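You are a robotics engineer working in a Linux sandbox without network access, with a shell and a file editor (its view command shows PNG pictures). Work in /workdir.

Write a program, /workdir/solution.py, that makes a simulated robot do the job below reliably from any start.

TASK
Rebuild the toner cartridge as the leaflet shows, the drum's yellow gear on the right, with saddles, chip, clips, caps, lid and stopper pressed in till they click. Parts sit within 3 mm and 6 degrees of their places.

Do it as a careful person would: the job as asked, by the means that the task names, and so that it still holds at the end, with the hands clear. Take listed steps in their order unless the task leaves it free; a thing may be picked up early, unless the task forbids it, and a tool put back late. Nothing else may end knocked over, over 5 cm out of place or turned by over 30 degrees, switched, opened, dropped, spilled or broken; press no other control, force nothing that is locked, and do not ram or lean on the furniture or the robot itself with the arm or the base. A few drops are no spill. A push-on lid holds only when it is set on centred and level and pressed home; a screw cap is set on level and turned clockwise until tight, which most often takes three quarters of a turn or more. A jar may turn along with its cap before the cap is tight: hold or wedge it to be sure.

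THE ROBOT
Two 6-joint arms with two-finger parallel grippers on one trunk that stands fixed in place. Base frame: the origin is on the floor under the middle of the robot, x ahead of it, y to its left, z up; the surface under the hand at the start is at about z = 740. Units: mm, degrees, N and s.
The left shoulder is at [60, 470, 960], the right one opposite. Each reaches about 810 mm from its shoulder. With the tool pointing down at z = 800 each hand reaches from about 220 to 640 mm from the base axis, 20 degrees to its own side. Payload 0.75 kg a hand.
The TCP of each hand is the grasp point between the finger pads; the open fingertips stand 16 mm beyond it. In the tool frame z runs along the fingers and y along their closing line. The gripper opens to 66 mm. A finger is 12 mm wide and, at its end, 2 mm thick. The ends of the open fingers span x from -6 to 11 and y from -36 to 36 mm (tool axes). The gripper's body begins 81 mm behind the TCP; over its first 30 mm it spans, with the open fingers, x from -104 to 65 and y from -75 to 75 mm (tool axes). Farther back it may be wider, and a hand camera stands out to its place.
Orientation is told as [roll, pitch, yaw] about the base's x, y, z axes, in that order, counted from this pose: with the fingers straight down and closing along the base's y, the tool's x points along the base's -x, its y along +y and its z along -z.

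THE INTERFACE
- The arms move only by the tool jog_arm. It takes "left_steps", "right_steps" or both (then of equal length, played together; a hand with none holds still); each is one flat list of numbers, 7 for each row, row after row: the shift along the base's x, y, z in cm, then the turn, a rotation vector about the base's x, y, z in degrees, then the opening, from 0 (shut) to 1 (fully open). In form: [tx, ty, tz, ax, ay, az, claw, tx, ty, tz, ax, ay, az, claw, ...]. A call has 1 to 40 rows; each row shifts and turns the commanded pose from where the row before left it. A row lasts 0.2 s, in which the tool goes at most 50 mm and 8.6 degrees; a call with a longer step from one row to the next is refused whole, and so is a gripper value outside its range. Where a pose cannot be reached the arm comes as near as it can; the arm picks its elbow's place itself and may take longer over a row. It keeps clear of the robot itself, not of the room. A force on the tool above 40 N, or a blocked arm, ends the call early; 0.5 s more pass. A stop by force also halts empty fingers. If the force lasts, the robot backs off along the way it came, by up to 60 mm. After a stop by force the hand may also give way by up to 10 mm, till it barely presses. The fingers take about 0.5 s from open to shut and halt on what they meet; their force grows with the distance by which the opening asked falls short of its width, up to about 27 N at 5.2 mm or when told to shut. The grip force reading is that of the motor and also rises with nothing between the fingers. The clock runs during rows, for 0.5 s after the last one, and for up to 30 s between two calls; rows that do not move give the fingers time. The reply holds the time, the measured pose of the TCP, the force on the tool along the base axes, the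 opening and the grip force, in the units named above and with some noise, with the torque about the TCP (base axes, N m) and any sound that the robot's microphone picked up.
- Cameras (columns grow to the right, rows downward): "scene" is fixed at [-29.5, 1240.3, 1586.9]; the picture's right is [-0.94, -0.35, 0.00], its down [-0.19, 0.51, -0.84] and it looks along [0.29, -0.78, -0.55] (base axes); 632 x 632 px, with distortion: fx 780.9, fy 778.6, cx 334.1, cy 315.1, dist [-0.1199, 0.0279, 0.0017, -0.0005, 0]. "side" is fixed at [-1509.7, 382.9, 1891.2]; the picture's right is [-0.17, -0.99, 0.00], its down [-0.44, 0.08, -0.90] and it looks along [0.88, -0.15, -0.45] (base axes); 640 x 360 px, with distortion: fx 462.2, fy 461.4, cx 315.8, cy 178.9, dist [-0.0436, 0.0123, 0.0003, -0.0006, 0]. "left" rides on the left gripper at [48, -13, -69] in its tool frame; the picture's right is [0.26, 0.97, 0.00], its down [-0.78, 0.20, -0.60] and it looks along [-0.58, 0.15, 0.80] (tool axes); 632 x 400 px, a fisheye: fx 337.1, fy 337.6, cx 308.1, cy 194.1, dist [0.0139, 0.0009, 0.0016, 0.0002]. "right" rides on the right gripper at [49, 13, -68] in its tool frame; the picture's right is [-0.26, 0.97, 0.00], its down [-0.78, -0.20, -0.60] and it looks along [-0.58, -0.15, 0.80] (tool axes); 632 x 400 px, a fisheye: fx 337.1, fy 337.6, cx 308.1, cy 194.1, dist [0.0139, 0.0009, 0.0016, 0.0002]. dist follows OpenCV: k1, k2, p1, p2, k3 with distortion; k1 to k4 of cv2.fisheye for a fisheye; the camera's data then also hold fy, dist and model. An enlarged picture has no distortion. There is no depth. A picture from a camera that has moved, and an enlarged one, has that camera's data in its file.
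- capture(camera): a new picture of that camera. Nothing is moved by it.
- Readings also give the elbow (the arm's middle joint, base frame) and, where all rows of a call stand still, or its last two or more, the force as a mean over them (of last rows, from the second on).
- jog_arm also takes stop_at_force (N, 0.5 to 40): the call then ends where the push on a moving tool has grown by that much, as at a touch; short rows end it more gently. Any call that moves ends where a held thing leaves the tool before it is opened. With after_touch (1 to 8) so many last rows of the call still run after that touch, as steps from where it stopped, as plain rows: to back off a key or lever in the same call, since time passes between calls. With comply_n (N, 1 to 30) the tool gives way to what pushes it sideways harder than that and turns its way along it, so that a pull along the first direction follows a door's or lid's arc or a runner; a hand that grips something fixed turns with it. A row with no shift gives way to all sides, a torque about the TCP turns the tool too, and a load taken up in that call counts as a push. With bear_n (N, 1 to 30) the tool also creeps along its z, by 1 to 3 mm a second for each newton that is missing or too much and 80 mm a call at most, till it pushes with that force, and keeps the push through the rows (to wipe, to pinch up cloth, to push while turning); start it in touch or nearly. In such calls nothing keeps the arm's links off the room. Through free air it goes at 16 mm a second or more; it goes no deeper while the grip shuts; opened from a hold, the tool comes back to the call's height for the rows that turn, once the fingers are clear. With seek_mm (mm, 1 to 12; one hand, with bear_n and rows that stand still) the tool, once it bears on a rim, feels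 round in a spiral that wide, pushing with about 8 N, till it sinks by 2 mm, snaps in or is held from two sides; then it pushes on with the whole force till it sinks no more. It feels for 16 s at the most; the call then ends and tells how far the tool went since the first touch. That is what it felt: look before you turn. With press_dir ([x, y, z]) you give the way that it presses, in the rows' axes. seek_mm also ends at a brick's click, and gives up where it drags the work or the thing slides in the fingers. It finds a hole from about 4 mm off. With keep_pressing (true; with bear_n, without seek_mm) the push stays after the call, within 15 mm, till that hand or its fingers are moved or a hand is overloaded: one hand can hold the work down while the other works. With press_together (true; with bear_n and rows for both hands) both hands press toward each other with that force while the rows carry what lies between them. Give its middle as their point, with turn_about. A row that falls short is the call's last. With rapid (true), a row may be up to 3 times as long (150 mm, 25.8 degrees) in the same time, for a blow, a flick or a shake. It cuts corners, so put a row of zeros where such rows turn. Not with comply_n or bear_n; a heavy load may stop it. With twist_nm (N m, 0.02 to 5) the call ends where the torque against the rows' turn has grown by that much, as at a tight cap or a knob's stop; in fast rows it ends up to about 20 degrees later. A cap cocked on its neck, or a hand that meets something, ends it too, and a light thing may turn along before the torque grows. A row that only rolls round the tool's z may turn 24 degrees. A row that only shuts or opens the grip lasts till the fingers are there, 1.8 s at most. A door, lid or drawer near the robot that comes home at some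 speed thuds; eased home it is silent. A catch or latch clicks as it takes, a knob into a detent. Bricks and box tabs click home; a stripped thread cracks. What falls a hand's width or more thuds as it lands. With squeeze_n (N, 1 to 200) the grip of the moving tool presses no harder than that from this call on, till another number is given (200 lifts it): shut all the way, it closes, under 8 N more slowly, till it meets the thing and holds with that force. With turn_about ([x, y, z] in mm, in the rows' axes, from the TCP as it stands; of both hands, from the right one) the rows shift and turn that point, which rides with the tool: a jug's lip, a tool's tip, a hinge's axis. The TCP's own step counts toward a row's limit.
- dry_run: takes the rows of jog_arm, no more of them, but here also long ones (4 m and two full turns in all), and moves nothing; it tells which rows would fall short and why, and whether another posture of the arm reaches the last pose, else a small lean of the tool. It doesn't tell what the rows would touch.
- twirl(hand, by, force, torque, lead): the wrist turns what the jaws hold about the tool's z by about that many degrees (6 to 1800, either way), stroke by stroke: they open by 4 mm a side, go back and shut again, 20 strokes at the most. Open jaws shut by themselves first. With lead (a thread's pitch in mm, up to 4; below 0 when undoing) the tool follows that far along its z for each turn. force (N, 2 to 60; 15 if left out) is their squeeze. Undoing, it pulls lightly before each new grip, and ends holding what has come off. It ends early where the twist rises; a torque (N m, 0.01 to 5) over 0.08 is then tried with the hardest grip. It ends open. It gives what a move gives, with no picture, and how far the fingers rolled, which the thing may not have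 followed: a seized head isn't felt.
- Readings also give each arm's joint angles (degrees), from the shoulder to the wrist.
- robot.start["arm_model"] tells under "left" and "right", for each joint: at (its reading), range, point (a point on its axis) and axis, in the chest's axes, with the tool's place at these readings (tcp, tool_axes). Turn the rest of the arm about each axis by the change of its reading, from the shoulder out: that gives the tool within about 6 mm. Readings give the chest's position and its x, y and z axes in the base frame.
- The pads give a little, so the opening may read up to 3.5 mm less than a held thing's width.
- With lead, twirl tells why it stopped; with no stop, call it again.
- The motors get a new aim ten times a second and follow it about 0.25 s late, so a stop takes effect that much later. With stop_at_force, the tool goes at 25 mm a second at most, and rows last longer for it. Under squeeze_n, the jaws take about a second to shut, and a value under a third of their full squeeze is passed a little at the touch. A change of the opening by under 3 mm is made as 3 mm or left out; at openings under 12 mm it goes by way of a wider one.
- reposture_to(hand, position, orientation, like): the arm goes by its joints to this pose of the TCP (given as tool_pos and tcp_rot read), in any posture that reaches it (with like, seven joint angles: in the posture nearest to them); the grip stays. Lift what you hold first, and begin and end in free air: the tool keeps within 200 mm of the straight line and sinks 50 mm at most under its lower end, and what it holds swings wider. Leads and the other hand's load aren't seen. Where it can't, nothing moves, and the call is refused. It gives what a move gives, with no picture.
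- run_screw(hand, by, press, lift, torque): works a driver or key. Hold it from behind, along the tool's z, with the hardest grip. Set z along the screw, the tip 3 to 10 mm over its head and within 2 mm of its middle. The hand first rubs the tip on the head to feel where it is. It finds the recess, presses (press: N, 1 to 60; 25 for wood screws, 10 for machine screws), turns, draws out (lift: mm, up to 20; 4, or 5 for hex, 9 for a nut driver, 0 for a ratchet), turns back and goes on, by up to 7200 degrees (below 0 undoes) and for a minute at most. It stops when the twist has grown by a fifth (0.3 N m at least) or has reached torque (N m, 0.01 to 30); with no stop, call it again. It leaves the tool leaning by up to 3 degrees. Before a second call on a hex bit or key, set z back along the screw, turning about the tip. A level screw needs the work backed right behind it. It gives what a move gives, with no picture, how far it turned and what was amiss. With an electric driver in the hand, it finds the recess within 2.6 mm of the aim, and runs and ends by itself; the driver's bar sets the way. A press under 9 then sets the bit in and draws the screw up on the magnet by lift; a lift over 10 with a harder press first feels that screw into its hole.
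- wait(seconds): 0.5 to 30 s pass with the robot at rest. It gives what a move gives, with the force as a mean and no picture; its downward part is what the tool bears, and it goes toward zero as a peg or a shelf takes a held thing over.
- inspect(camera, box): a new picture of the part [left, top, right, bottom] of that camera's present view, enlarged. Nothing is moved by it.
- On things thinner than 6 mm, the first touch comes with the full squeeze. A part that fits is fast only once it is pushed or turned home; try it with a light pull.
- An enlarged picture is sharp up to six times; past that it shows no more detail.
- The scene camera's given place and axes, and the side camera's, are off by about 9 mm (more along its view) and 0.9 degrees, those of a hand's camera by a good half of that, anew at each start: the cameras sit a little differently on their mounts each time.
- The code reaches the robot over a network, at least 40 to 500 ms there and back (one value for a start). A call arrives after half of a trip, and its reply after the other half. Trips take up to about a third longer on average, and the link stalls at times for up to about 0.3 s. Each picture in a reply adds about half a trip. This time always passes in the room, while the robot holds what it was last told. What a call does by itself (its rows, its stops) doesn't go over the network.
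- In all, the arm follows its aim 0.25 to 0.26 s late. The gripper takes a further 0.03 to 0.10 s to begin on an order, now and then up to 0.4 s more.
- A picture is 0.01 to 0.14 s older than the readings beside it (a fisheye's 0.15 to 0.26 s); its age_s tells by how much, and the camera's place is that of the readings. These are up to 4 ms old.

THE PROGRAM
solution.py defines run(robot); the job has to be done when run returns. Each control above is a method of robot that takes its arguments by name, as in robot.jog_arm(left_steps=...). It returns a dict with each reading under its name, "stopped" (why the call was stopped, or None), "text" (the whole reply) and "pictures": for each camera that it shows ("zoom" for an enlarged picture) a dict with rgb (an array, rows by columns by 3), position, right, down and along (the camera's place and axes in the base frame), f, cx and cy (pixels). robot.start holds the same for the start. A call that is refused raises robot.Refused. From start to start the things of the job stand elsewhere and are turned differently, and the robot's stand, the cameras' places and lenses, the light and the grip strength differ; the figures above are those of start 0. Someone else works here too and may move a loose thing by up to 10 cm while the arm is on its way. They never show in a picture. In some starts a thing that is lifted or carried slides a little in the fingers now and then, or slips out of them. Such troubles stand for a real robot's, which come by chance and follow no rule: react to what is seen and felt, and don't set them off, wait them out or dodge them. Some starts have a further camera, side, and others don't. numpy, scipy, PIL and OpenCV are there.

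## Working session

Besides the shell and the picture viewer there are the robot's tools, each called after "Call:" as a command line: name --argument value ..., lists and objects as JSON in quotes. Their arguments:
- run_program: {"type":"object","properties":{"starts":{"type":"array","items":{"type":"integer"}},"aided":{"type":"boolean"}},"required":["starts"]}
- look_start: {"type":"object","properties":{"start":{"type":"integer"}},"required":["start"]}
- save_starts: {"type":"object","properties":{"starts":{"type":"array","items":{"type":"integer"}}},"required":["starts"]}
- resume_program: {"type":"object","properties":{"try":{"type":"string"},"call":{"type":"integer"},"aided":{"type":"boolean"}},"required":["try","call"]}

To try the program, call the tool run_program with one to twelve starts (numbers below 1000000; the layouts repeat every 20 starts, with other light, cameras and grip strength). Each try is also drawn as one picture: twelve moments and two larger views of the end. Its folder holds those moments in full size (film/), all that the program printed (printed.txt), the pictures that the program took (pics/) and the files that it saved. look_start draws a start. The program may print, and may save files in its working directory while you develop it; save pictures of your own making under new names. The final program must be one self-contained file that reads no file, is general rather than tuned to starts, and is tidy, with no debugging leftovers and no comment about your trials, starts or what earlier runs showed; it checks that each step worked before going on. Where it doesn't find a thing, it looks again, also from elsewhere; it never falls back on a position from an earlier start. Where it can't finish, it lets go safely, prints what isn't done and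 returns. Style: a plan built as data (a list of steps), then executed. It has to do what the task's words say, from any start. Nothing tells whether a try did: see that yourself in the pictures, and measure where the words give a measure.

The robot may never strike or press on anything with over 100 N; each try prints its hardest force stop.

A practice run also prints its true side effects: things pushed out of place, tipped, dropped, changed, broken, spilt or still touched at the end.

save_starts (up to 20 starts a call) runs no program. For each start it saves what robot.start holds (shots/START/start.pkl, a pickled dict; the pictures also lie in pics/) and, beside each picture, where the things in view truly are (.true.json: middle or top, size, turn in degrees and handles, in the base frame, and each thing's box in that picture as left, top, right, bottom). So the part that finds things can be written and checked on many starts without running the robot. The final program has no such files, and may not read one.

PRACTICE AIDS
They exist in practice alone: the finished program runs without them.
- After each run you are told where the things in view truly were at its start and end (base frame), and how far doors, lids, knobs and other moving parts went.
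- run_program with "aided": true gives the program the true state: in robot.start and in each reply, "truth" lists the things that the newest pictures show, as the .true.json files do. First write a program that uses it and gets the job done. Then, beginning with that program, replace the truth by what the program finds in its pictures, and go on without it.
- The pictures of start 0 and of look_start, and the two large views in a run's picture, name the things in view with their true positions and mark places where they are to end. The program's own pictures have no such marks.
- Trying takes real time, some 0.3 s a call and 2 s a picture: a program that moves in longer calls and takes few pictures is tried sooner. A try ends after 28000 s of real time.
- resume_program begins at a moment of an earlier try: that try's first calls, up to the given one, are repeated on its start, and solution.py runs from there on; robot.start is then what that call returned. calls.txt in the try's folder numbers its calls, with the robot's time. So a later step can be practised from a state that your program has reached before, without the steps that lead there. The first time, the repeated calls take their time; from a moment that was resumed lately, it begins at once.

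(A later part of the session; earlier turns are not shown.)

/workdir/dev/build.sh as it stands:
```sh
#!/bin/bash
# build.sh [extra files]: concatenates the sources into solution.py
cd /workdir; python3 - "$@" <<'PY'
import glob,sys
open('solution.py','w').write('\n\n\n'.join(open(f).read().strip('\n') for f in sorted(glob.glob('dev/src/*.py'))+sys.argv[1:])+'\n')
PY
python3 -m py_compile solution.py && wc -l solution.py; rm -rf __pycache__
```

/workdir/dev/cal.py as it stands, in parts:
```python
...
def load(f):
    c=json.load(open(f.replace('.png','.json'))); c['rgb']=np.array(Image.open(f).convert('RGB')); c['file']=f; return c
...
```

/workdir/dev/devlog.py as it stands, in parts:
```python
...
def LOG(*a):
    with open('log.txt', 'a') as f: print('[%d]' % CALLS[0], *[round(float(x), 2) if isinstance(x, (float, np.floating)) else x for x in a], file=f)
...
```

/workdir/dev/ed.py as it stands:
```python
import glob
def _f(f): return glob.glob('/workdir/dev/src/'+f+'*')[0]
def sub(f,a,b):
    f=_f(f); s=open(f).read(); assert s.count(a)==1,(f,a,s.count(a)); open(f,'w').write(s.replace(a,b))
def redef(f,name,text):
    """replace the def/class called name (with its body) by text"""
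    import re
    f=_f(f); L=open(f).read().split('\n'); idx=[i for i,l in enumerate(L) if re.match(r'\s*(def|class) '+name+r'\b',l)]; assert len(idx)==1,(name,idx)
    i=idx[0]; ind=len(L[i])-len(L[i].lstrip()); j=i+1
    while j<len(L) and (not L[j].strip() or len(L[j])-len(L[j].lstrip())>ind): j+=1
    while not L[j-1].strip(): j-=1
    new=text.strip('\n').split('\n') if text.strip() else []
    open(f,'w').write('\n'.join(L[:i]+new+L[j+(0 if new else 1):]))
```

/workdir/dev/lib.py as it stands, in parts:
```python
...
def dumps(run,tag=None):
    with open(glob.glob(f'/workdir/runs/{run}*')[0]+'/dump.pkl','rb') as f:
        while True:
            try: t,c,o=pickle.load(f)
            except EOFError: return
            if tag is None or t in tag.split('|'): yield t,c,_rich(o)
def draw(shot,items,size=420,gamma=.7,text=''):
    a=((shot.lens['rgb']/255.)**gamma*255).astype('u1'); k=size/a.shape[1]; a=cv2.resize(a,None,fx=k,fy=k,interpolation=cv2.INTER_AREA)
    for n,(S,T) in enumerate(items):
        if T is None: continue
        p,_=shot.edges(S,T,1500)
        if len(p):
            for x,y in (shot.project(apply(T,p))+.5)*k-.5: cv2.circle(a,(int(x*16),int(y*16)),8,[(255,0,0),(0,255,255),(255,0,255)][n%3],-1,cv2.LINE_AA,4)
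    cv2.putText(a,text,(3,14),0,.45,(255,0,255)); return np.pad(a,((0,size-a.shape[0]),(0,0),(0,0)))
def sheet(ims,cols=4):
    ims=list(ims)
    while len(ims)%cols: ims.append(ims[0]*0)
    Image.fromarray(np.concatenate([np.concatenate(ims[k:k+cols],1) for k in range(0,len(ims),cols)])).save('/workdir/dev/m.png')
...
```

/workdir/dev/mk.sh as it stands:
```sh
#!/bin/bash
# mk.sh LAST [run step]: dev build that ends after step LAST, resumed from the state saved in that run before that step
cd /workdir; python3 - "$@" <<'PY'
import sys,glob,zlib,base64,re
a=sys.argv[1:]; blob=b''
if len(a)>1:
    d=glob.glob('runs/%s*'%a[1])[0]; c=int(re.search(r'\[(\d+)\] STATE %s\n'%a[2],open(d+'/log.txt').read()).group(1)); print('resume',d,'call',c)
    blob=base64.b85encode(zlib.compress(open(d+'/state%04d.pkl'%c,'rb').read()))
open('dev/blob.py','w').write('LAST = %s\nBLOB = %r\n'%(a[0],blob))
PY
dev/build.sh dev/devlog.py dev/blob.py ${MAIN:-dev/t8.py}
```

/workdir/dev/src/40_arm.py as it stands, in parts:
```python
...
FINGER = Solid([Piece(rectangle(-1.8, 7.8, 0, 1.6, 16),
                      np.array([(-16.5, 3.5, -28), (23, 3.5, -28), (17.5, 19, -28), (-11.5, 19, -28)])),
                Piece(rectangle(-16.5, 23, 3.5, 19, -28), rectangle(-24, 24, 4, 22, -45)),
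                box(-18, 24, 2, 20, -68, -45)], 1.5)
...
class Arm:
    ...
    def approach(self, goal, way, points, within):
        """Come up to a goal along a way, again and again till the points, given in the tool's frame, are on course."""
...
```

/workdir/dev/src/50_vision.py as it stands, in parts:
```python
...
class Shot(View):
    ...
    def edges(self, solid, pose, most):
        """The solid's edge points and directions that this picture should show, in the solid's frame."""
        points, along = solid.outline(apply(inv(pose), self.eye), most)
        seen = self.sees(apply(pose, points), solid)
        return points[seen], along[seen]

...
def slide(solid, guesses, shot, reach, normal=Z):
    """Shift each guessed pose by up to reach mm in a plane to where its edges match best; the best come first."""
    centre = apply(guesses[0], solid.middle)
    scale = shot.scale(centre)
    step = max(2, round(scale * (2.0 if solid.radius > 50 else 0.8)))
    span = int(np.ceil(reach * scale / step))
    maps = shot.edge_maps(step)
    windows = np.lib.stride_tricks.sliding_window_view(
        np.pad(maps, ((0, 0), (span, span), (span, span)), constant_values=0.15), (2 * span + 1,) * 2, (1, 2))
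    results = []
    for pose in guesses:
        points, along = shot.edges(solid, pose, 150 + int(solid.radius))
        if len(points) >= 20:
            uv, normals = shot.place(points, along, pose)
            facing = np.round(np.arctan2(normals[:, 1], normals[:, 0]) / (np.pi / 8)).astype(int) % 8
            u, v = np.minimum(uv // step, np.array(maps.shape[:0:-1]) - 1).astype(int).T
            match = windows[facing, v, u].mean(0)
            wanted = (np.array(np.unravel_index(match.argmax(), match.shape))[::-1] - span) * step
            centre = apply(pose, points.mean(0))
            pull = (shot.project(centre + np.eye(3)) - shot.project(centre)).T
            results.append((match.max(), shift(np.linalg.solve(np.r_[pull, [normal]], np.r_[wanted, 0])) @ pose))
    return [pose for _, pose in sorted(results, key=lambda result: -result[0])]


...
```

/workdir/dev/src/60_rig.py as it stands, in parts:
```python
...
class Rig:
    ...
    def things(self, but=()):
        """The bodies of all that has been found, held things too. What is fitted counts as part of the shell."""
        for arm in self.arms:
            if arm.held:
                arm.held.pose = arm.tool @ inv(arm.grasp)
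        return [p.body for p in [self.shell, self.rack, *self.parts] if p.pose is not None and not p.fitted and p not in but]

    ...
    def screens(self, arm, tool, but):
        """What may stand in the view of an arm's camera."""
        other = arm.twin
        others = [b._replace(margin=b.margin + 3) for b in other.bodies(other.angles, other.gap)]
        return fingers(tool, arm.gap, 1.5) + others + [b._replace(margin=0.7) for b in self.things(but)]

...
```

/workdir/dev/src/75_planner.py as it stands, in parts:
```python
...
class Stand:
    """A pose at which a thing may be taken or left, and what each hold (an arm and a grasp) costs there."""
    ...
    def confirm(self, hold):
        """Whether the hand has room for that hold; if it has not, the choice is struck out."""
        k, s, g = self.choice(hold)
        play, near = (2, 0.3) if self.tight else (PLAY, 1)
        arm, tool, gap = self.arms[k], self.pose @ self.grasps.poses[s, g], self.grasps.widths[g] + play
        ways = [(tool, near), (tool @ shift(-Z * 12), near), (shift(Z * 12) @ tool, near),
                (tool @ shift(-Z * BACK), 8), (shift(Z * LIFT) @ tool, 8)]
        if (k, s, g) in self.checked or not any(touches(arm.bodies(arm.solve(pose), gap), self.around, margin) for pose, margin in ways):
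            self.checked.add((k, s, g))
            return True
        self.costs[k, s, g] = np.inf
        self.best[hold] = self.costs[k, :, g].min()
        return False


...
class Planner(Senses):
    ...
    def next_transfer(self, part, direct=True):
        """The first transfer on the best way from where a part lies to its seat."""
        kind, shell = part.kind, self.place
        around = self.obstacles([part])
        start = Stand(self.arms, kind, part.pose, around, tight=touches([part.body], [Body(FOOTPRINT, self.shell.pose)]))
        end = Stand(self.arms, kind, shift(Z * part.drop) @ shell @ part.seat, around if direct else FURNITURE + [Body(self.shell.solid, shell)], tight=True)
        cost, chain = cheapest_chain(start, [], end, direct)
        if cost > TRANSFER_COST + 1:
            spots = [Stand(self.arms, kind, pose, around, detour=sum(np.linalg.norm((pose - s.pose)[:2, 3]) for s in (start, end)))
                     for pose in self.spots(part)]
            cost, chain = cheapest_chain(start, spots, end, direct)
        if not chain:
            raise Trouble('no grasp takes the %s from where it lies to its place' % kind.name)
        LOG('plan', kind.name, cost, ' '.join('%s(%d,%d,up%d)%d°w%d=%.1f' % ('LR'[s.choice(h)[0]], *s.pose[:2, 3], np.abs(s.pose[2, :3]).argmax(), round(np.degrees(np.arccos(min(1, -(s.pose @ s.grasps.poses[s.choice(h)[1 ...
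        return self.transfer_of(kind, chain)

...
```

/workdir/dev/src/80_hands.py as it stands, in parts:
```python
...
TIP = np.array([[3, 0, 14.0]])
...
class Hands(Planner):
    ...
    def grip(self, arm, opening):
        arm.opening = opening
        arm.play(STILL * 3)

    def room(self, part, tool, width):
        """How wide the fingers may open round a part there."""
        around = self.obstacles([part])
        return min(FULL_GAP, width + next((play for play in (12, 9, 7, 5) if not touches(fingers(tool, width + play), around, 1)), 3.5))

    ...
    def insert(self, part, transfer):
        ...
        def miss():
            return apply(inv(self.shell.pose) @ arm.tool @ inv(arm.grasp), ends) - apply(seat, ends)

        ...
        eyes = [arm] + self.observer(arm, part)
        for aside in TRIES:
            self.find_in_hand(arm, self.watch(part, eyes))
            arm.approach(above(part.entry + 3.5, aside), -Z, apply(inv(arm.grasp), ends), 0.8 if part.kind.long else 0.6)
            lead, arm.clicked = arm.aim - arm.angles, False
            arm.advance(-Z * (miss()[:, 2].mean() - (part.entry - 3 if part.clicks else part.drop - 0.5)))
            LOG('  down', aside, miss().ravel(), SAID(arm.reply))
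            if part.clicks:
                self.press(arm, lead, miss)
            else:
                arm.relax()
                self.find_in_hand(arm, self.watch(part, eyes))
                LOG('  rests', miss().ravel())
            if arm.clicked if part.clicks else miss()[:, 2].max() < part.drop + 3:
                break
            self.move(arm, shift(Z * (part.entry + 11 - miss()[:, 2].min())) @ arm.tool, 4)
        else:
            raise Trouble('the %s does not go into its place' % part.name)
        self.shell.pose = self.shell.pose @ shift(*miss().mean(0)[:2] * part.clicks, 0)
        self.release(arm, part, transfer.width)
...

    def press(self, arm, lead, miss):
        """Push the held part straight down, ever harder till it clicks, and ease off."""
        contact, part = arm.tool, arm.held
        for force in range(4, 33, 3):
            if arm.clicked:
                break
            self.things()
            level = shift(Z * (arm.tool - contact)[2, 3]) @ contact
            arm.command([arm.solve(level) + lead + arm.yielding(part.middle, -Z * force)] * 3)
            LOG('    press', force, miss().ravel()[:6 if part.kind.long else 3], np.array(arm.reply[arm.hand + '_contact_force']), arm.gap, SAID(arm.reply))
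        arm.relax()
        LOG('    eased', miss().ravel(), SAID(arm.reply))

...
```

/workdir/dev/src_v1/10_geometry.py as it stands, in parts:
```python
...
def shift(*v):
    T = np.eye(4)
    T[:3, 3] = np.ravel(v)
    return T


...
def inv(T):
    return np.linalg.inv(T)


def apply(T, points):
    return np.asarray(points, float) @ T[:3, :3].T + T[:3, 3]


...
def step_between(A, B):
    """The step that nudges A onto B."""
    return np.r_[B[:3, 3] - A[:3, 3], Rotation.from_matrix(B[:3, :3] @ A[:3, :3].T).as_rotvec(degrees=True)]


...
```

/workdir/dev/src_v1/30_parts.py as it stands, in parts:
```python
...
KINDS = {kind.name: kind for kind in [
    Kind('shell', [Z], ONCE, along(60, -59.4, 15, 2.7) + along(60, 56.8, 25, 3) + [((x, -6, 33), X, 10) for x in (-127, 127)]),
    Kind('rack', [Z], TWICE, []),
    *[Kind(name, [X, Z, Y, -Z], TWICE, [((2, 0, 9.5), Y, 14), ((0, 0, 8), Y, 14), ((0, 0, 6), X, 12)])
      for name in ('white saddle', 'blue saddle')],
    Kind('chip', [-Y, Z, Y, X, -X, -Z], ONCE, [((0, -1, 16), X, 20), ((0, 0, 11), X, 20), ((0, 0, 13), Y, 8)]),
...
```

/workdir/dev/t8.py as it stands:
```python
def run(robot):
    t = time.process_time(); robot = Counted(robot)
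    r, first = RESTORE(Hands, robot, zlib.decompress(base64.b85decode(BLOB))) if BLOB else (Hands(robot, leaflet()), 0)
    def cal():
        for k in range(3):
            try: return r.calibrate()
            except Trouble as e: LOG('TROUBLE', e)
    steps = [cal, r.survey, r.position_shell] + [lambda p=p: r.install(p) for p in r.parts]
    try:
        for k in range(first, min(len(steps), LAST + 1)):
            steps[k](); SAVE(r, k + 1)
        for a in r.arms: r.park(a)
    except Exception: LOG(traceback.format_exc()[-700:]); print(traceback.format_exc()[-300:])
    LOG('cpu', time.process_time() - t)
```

View /workdir/dev/m.png

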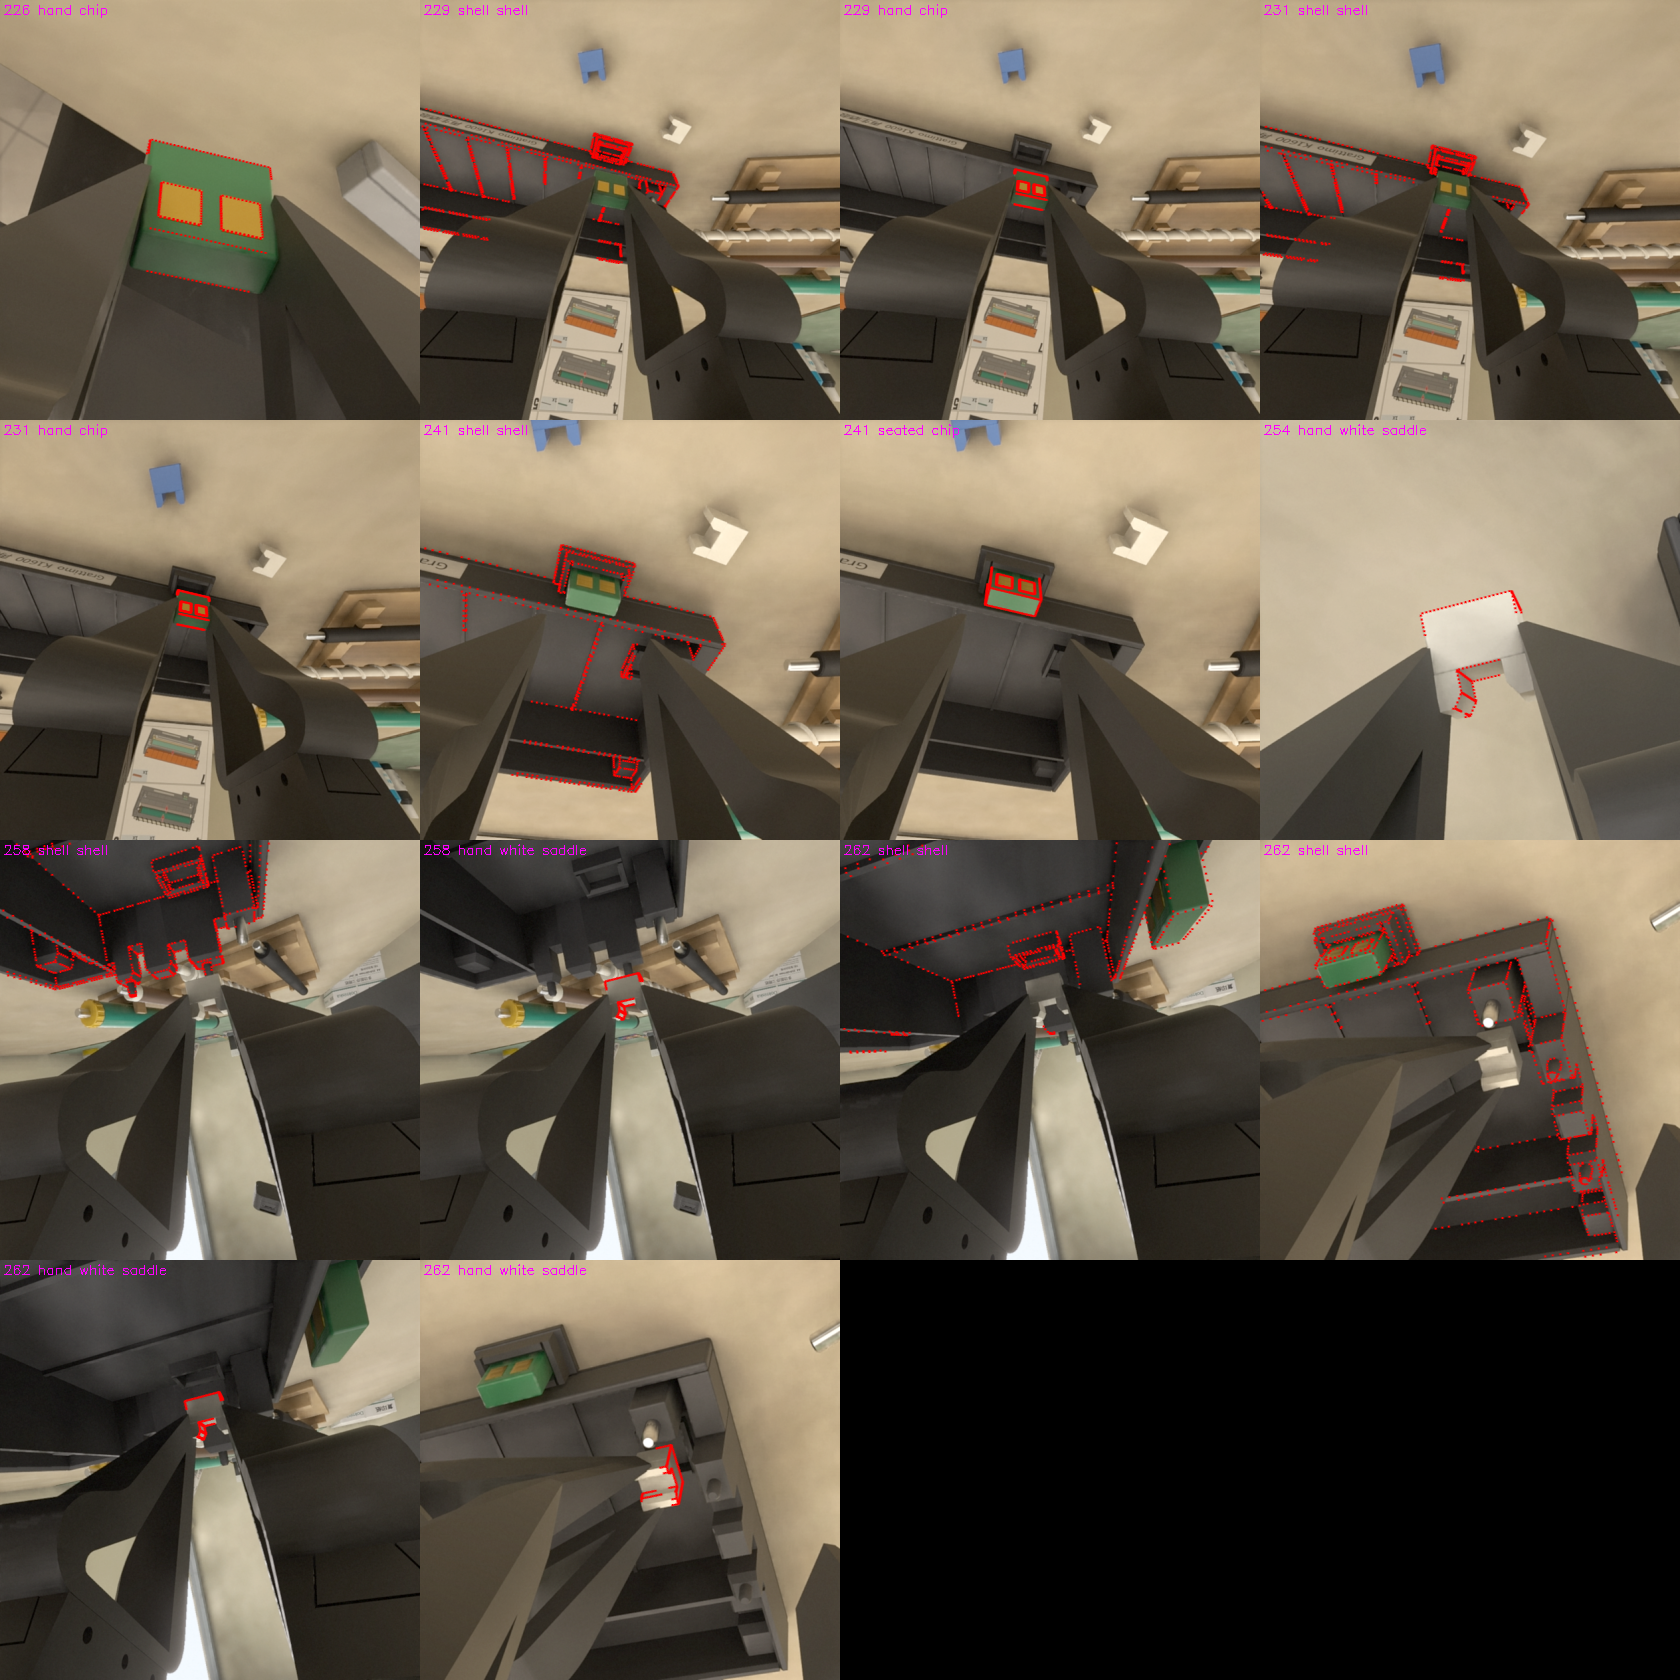

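```bash
cd /workdir; python3 - <<'EOF'
from PIL import Image
ims=[Image.open('runs/030_start16/pics/%s_zoom.png'%k).convert('RGB') for k in (309,324,325)]
W=Image.new('RGB',(1900,640))
for i,m in enumerate(ims): W.paste(m.point(lambda v:255*(v/255)**.7),(i*633,0))
W.save('dev/m.png')
EOF
ls runs/030_start16/film; cat runs/030_start16/printed.txt | tail -5
```

```text
00_838s.png
01_838s.png
02_888s.png
03_888s.png
04_936s.png
05_936s.png
06_988s.png
07_988s.png
08_1046s.png
09_1046s.png
10_1101s.png
11_1101s.png
interpolation=cv2.INTER_AREA), (0, 0), 0.6)
                             ~~~~~~~~~~^^^^^^^^^^^^^^^^^^^^^^^^^^^^^^^^^^^^^^^^^^^^^^^^^^^^^^^^^^^^^^^^^^^^^^^^^^
cv2.error: OpenCV(4.12.0) /io/opencv/modules/imgproc/src/resize.cpp:4214: error: (-215:Assertion failed) !dsize.empty() in function 'resize'
```

View /workdir/dev/m.png

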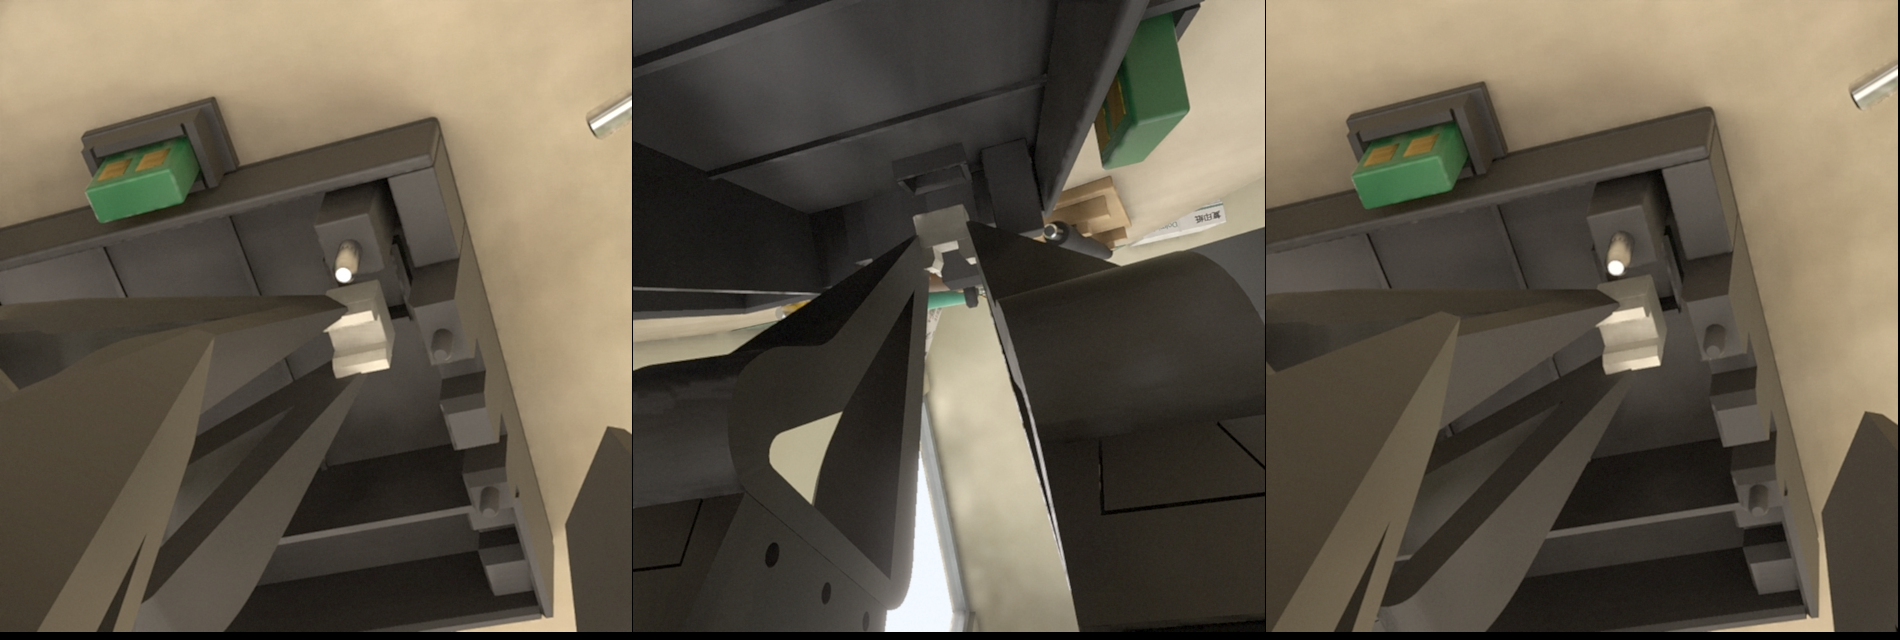

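```bash
cd /workdir; ls runs | head -40; ls pics | head; for d in runs/00[1-6]*; do echo $d $(ls $d/pics | wc -l); done; cat shots/16/pics/000_scene.true.json | python3 -c "
import json,sys
d=json.load(sys.stdin); print(d.keys())
for t in d['things']: print(t)
" | cut -c1-330
```

```text
002_start1
003_start0
004_start0
005_start0
006_start0
007_start16
008_start16
009_start16
010_start16
011_start16
011_start3
011_start5
012_start16
012_start3
012_start5
013_start16
014_start16
015_start16
016_start16
017_start16
018_start16
019_start16
020_start20
020_start22
020_start23
020_start27
020_start30
020_start31
020_start34
020_start38
021_start22
021_start34
021_start38
022_start16
022_start22
022_start34
023_start16
023_start22
023_start34
024_start16
runs/002_start1 8
runs/003_start0 22
runs/004_start0 28
runs/005_start0 36
runs/006_start0 8
dict_keys(['time_s', 'things'])
{'name': 'cartridge shell', 'centre': [452.0, 20.0, 763.0], 'size': [264.0, 135.0, 47.0], 'yaw': -91.0, 'tilt': 0, 'foot_top_z': [740.0, 787.0], 'box': [286, 269, 382, 313]}
{'name': 'charge roller', 'centre': [311.0, 276.0, 762.0], 'size': [228.0, 12.0, 12.0], 'yaw': -71.0, 'tilt': 11, 'foot_top_z': [755.0, 769.0], 'box': [194, 319, 279, 343]}
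{'name': 'toner auger', 'centre': [360.0, 292.0, 763.0], 'size': [254.0, 14.0, 14.0], 'yaw': -71.0, 'tilt': 9, 'foot_top_z': [755.0, 771.0], 'box': [188, 303, 280, 329]}
{'name': 'developer roller', 'centre': [409.0, 309.0, 763.0], 'size': [262.0, 14.0, 14.0], 'yaw': -71.0, 'tilt': 9, 'foot_top_z': [755.0, 771.0], 'box': [186, 288, 277, 313]}
{'name': 'imaging drum', 'centre': [459.0, 326.0, 768.0], 'size': [262.0, 24.0, 24.0], 'yaw': -71.0, 'tilt': 4, 'foot_top_z': [755.0, 781.0], 'box': [184, 272, 273, 300]}
{'name': 'drum wiper', 'centre': [341.0, -397.0, 746.0], 'size': [240.0, 27.0, 12.0], 'yaw': 29.0, 'tilt': 0, 'foot_top_z': [740.0, 752.0], 'box': [455, 296, 517, 364]}
{'name': 'drum cover', 'centre': [503.0, -320.0, 745.0], 'size': [268.0, 48.0, 10.0], 'yaw': -90.0, 'tilt': 0, 'foot_top_z': [740.0, 750.0], 'box': [402, 275, 491, 290]}
{'name': 'white roller saddle', 'centre': [307.0, 114.0, 746.0], 'size': [12.0, 14.0, 15.0], 'yaw': 85.0, 'tilt': 90, 'foot_top_z': [740.0, 752.0], 'box': [294, 333, 301, 339]}
{'name': 'wiper clip', 'centre': [423.0, -208.0, 746.0], 'size': [13.0, 13.0, 13.0], 'yaw': 97.0, 'tilt': 0, 'foot_top_z': [740.0, 753.0]}
{'name': 'bearing cap', 'centre': [318.0, -42.0, 746.0], 'size': [12.0, 52.0, 20.0], 'yaw': 168.0, 'tilt': 90, 'foot_top_z': [740.0, 752.0], 'box': [347, 327, 367, 336]}
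{'name': 'blue roller saddle', 'centre': [332.0, 46.0, 746.0], 'size': [12.0, 14.0, 15.0], 'yaw': -117.0, 'tilt': 90, 'foot_top_z': [740.0, 752.0], 'box': [320, 324, 327, 333]}
{'name': 'wiper clip', 'centre': [345.0, -162.0, 746.0], 'size': [13.0, 13.0, 13.0], 'yaw': 109.0, 'tilt': 0, 'foot_top_z': [740.0, 753.0]}
{'name': 'bearing cap', 'centre': [258.0, -93.0, 750.0], 'size': [12.0, 52.0, 20.0], 'yaw': -28.0, 'tilt': 0, 'foot_top_z': [740.0, 760.0], 'box': [367, 346, 387, 361]}
{'name': 'counter chip', 'centre': [262.0, -16.0, 744.0], 'size': [20.0, 8.0, 22.0], 'yaw': 178.0, 'tilt': 90, 'foot_top_z': [740.0, 748.0], 'box': [343, 348, 352, 356]}
{'name': 'hopper lid', 'centre': [574.0, -284.0, 750.0], 'size': [264.0, 38.0, 21.0], 'yaw': 87.0, 'tilt': 0, 'foot_top_z': [740.0, 761.0], 'box': [389, 256, 474, 272]}
{'name': 'hopper stopper', 'centre': [335.0, -242.0, 750.0], 'size': [22.0, 22.0, 21.0], 'yaw': -112.0, 'tilt': 0, 'foot_top_z': [740.0, 761.0], 'box': [426, 323, 434, 332]}
```

```bash
cd /workdir; python3 - <<'EOF'
from PIL import Image, ImageDraw
import glob
fs=sorted(glob.glob('runs/00[234]*/pics/*.png'))
W=Image.new('RGB',(1600,200*((len(fs)+7)//8)))
for i,f in enumerate(fs):
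    m=Image.open(f).convert('RGB'); m.thumbnail((200,200)); ImageDraw.Draw(m).text((2,2),f[5:8]+f.split('/')[-1][:-4],fill=(255,0,255)); W.paste(m,(i%8*200,i//8*200))
W.save('dev/m.png')
EOF
```

```text
(no output)
```

View /workdir/dev/m.png

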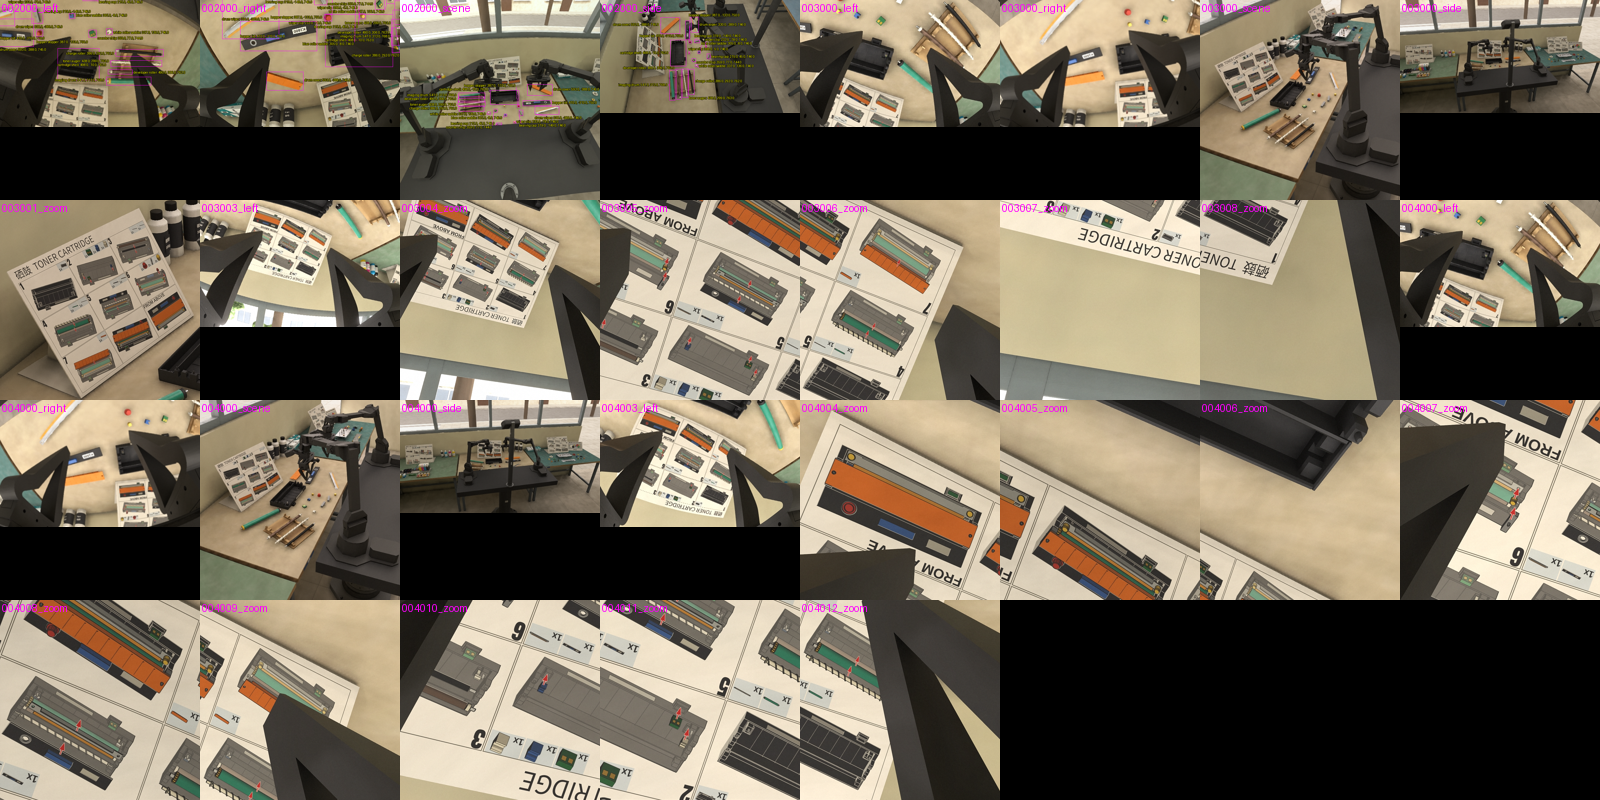

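```bash
cd /workdir; python3 - <<'EOF'
from PIL import Image, ImageDraw
import glob
fs=['runs/004_start0/pics/0%s_zoom.png'%k for k in ('11','10','07')]
W=Image.new('RGB',(1900,640))
for i,f in enumerate(fs):
    m=Image.open(f).convert('RGB').rotate(180); W.paste(m,(i*633,0))
W.save('dev/m.png')
EOF
```

```text
(no output)
```

View /workdir/dev/m.png

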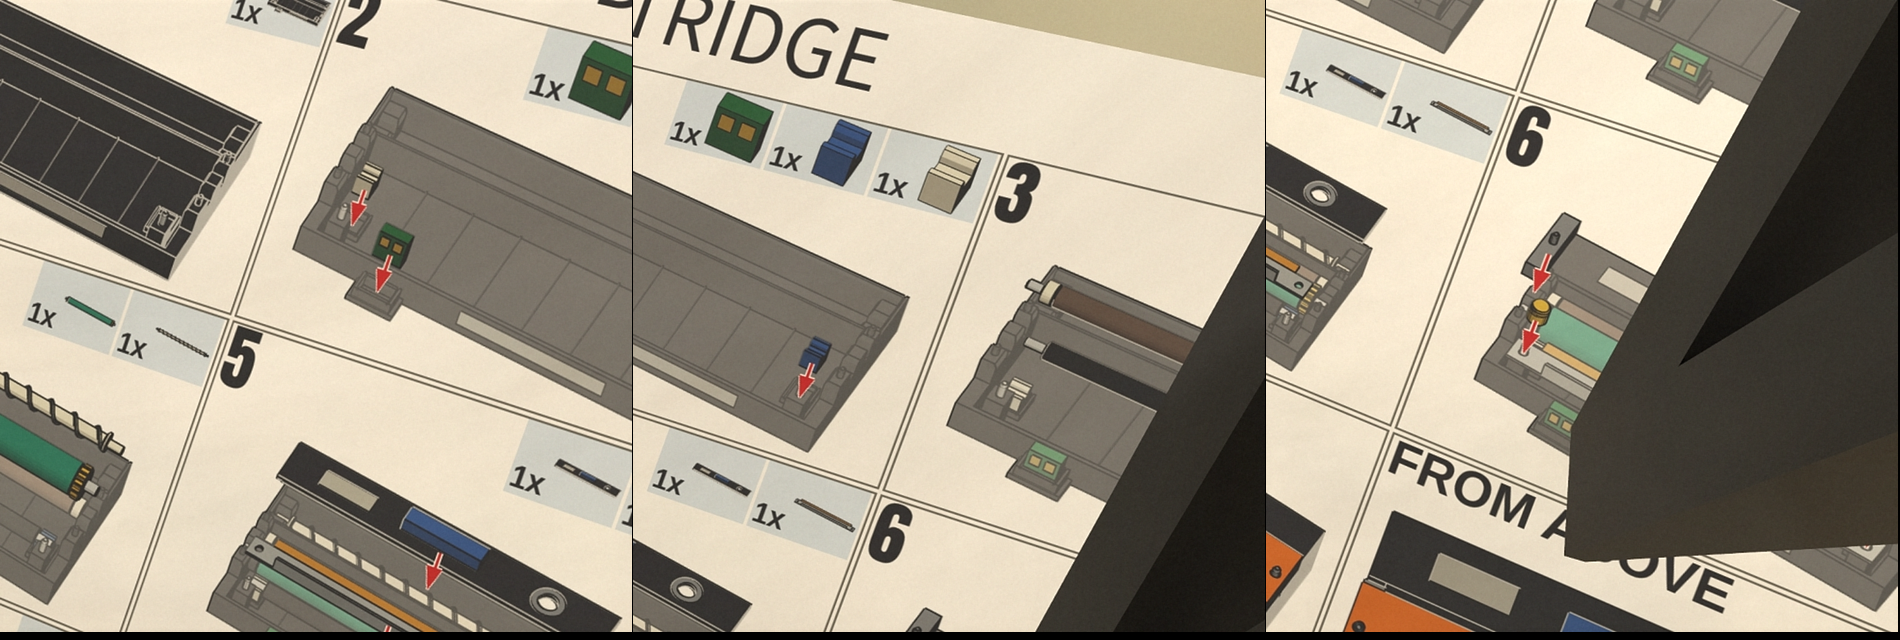

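```bash
cd /workdir; export OMP_NUM_THREADS=1 OPENBLAS_NUM_THREADS=1; python3 - <<'EOF'
exec(open('/workdir/dev/lib.py').read())
for t,c,o in dumps('030','hand'):
    n,shot,a,b=o[0]
    f=shot.screens[0]
    print(c,n,apply(inv(b)@f.pose,[(-1.8,0,16),(7.8,0,16),(-1.8,1.6,16),(7.8,1.6,16)]).ravel())
    if c==262: ims=[draw(shot,[(KINDS[n].solid,b),(FINGER,f.pose),(FINGER,shot.screens[1].pose)],size=1264)]
for t,c,o in dumps('030','hand'):
    if c==262:
        n,shot,a,b=o[1]; f=o[0][1].screens
        shot.screens=[]
        ims.append(draw(shot,[(KINDS[n].solid,b),(FINGER,f[0].pose),(FINGER,f[1].pose)],size=1264))
sheet([m[300:900,300:1000] for m in ims],2)
EOF
```

```text
209 chip [ -8.87   2.08  18.78  -8.94  -3.51  10.98 -10.47   2.09  18.79 -10.54  -3.51  10.99]
213 chip [ -9.     3.08  18.56  -9.06  -2.78  10.96 -10.6    3.08  18.57 -10.66  -2.78  10.97]
226 chip [ -9.05   3.73  11.23  -9.06  -5.83  10.31 -10.65   3.73  11.24 -10.66  -5.83  10.32]
229 chip [ -9.33   4.43  10.51  -9.36  -5.11   9.45 -10.93   4.43  10.52 -10.96  -5.11   9.45]
231 chip [ -9.45   4.65  10.36  -9.44  -4.88   9.25 -11.05   4.65  10.37 -11.04  -4.88   9.26]
254 white saddle [ 0.51 -6.83 12.87  6.34 -6.76  5.25  0.53 -8.43 12.88  6.37 -8.36  5.25]
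258 white saddle [ 0.23 -6.81 12.9   6.07 -6.75  5.29  0.23 -8.41 12.89  6.08 -8.35  5.28]
262 white saddle [-1.05 -6.6  12.69  4.66 -6.58  4.97 -1.03 -8.2  12.7   4.68 -8.18  4.98]
```

View /workdir/dev/m.png

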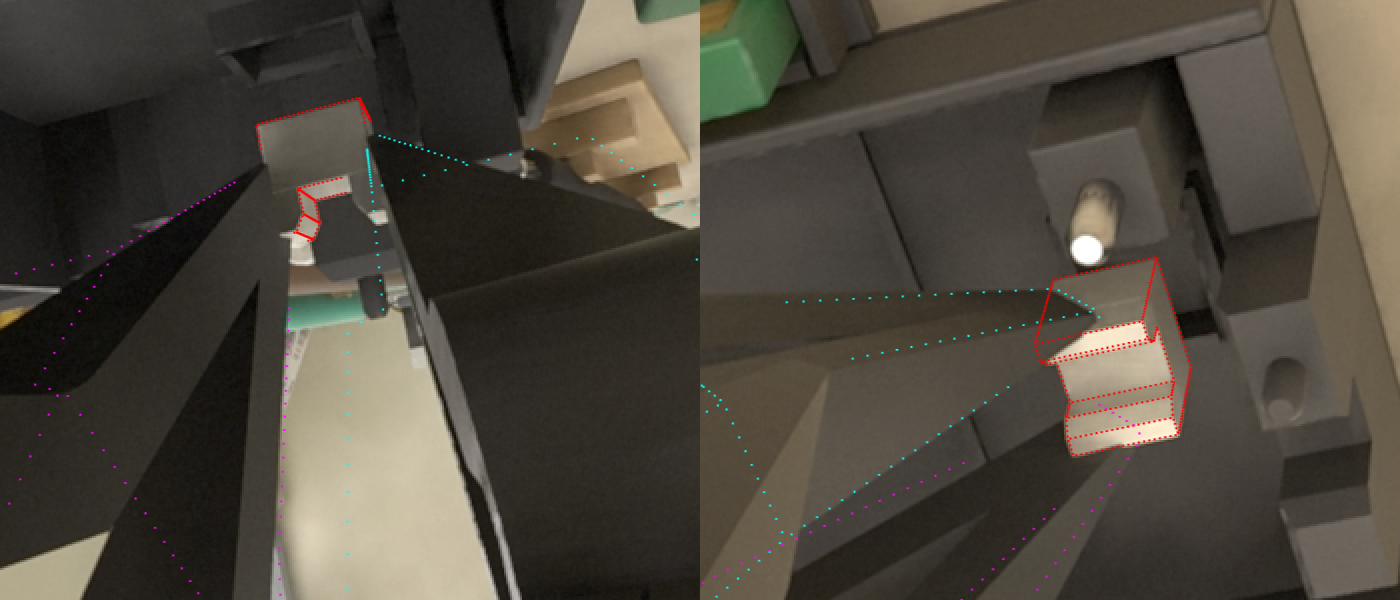

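```bash
cd /workdir; python3 - <<'EOF'
exec(open('/workdir/dev/ed.py').read())
sub('50','''    centre = apply(guesses[0], solid.middle)
    scale = shot.scale(centre)
''','''    shown, _ = shot.edges(solid, guesses[0], 100)
    scale = min(shot.scale(apply(guesses[0], shown.mean(0) if len(shown) else solid.middle)), 30)
''')
sub('30','[((2, 0, 9.5), Y, 14), ((0, 0, 8), Y, 14), ((0, 0, 6), X, 12)]','[((2, 0, 11.5), Y, 14), ((0, 0, 9), Y, 14), ((0, 0, 6), X, 12)]')
sub('75','''end = Stand(self.arms, kind, shift(Z * part.drop) @ shell @ part.seat,''','''end = Stand(self.arms, kind, shift(Z * part.drop) @ shell @ part.seat,''')
sub('75','''        ways = [(tool, near), (tool @ shift(-Z * 12), near),''','''        ways = [(shift(-Z * 1.5 * self.tight) @ tool, near), (tool @ shift(-Z * 12), near),''')
sub('80','''                self.press(arm, lead, miss)
''','''                self.press(arm, lead, miss)
                if not arm.clicked and miss()[:, 2].max() < part.entry - 2.5:
                    self.press(arm, self.grip_higher(arm, transfer.width), miss)
''')
sub('80','''    def press(self, arm, lead, miss):''','''    def grip_higher(self, arm, width):
        """Take a part that stands in its place anew, a little higher up. Returns the joints' lead downward."""
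        self.things()
        part, tool = arm.held, arm.tool
        self.grip(arm, self.room(part, tool, width))
        arm.approach(shift(Z * 3) @ tool, -Z, TIP, 1.0)
        lead = arm.aim - arm.angles
        self.grip(arm, 0)
        arm.grasp = inv(part.pose) @ arm.tool
        LOG('    higher', step_between(tool, arm.tool), arm.gap)
        return lead

    def press(self, arm, lead, miss):''')
EOF
dev/mk.sh 17 030_start16 4
```

```text
resume runs/030_start16 call 243
1644 solution.py
```

Call:
resume_program --try "030_start16" --call 243

```text
start 16: the program ran to its end; ended at 1692 s after 232 calls; force stops 0; side effects: none; picture: runs/031_start16/film.png
truly, at the start (base frame, mm): cartridge shell middle [452.0, 20.0, 763.0], turned -91.0 degrees; charge roller middle [311.0, 276.0, 762.0], turned -71.0 degrees; toner auger middle [360.0, 292.0, 763.0], turned -71.0 degrees; developer roller middle [409.0, 309.0, 763.0], turned -71.0 degrees; imaging drum middle [459.0, 326.0, 768.0], turned -71.0 degrees; drum wiper middle [341.0, -397.0, 746.0], turned 29.0 degrees; drum cover middle [503.0, -320.0, 745.0], turned -90.0 degrees; white roller saddle middle [307.0, 114.0, 746.0], turned 85.0 degrees; wiper clip middle [423.0, -208.0, 746.0], turned 97.0 degrees; bearing cap middle [318.0, -42.0, 746.0], turned 168.0 degrees; blue roller saddle middle [332.0, 46.0, 746.0], turned -117.0 degrees; wiper clip middle [345.0, -162.0, 746.0], turned 109.0 degrees; bearing cap middle [258.0, -93.0, 750.0], turned -28.0 degrees; counter chip middle [262.0, -16.0, 744.0], turned 178.0 degrees; hopper lid middle [574.0, -284.0, 750.0], turned 87.0 degrees; hopper stopper middle [335.0, -242.0, 750.0], turned -112.0 degrees
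truly, at the end (base frame, mm): cartridge shell middle [404.0, 1.0, 763.0], turned -90.0 degrees; charge roller middle [385.0, 1.0, 756.0], turned 90.0 degrees; toner auger middle [360.0, 293.0, 763.0], turned -71.0 degrees; developer roller middle [418.0, 1.0, 767.0], turned 90.0 degrees; imaging drum middle [396.0, 0.0, 772.0], turned -90.0 degrees; drum wiper middle [341.0, -397.0, 746.0], turned 29.0 degrees; drum cover middle [503.0, -320.0, 745.0], turned -90.0 degrees; white roller saddle middle [386.0, 109.0, 751.0], turned -90.0 degrees; wiper clip middle [423.0, -208.0, 746.0], turned 97.0 degrees; bearing cap middle [225.0, 47.0, 746.0], turned -6.0 degrees; blue roller saddle middle [385.0, -107.0, 751.0], turned 90.0 degrees; wiper clip middle [345.0, -162.0, 746.0], turned 109.0 degrees; bearing cap middle [258.0, -93.0, 750.0], turned -28.0 degrees; counter chip middle [345.0, 71.0, 755.0], turned 90.0 degrees; hopper lid middle [574.0, -284.0, 750.0], turned 87.0 degrees; hopper stopper middle [335.0, -242.0, 750.0], turned -112.0 degrees
nstall
    self.carry(part)
    ~~~~~~~~~~^^^^^^
  File "solution.py", line 1518, in carry
    self.take(part, transfer)
    ~~~~~~~~~^^^^^^^^^^^^^^^^
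  File "solution.py", line 1368, in take
    raise Trouble('the fingers missed the %s' % part.name)
<run_path>.Trouble: the fingers missed the auger
```

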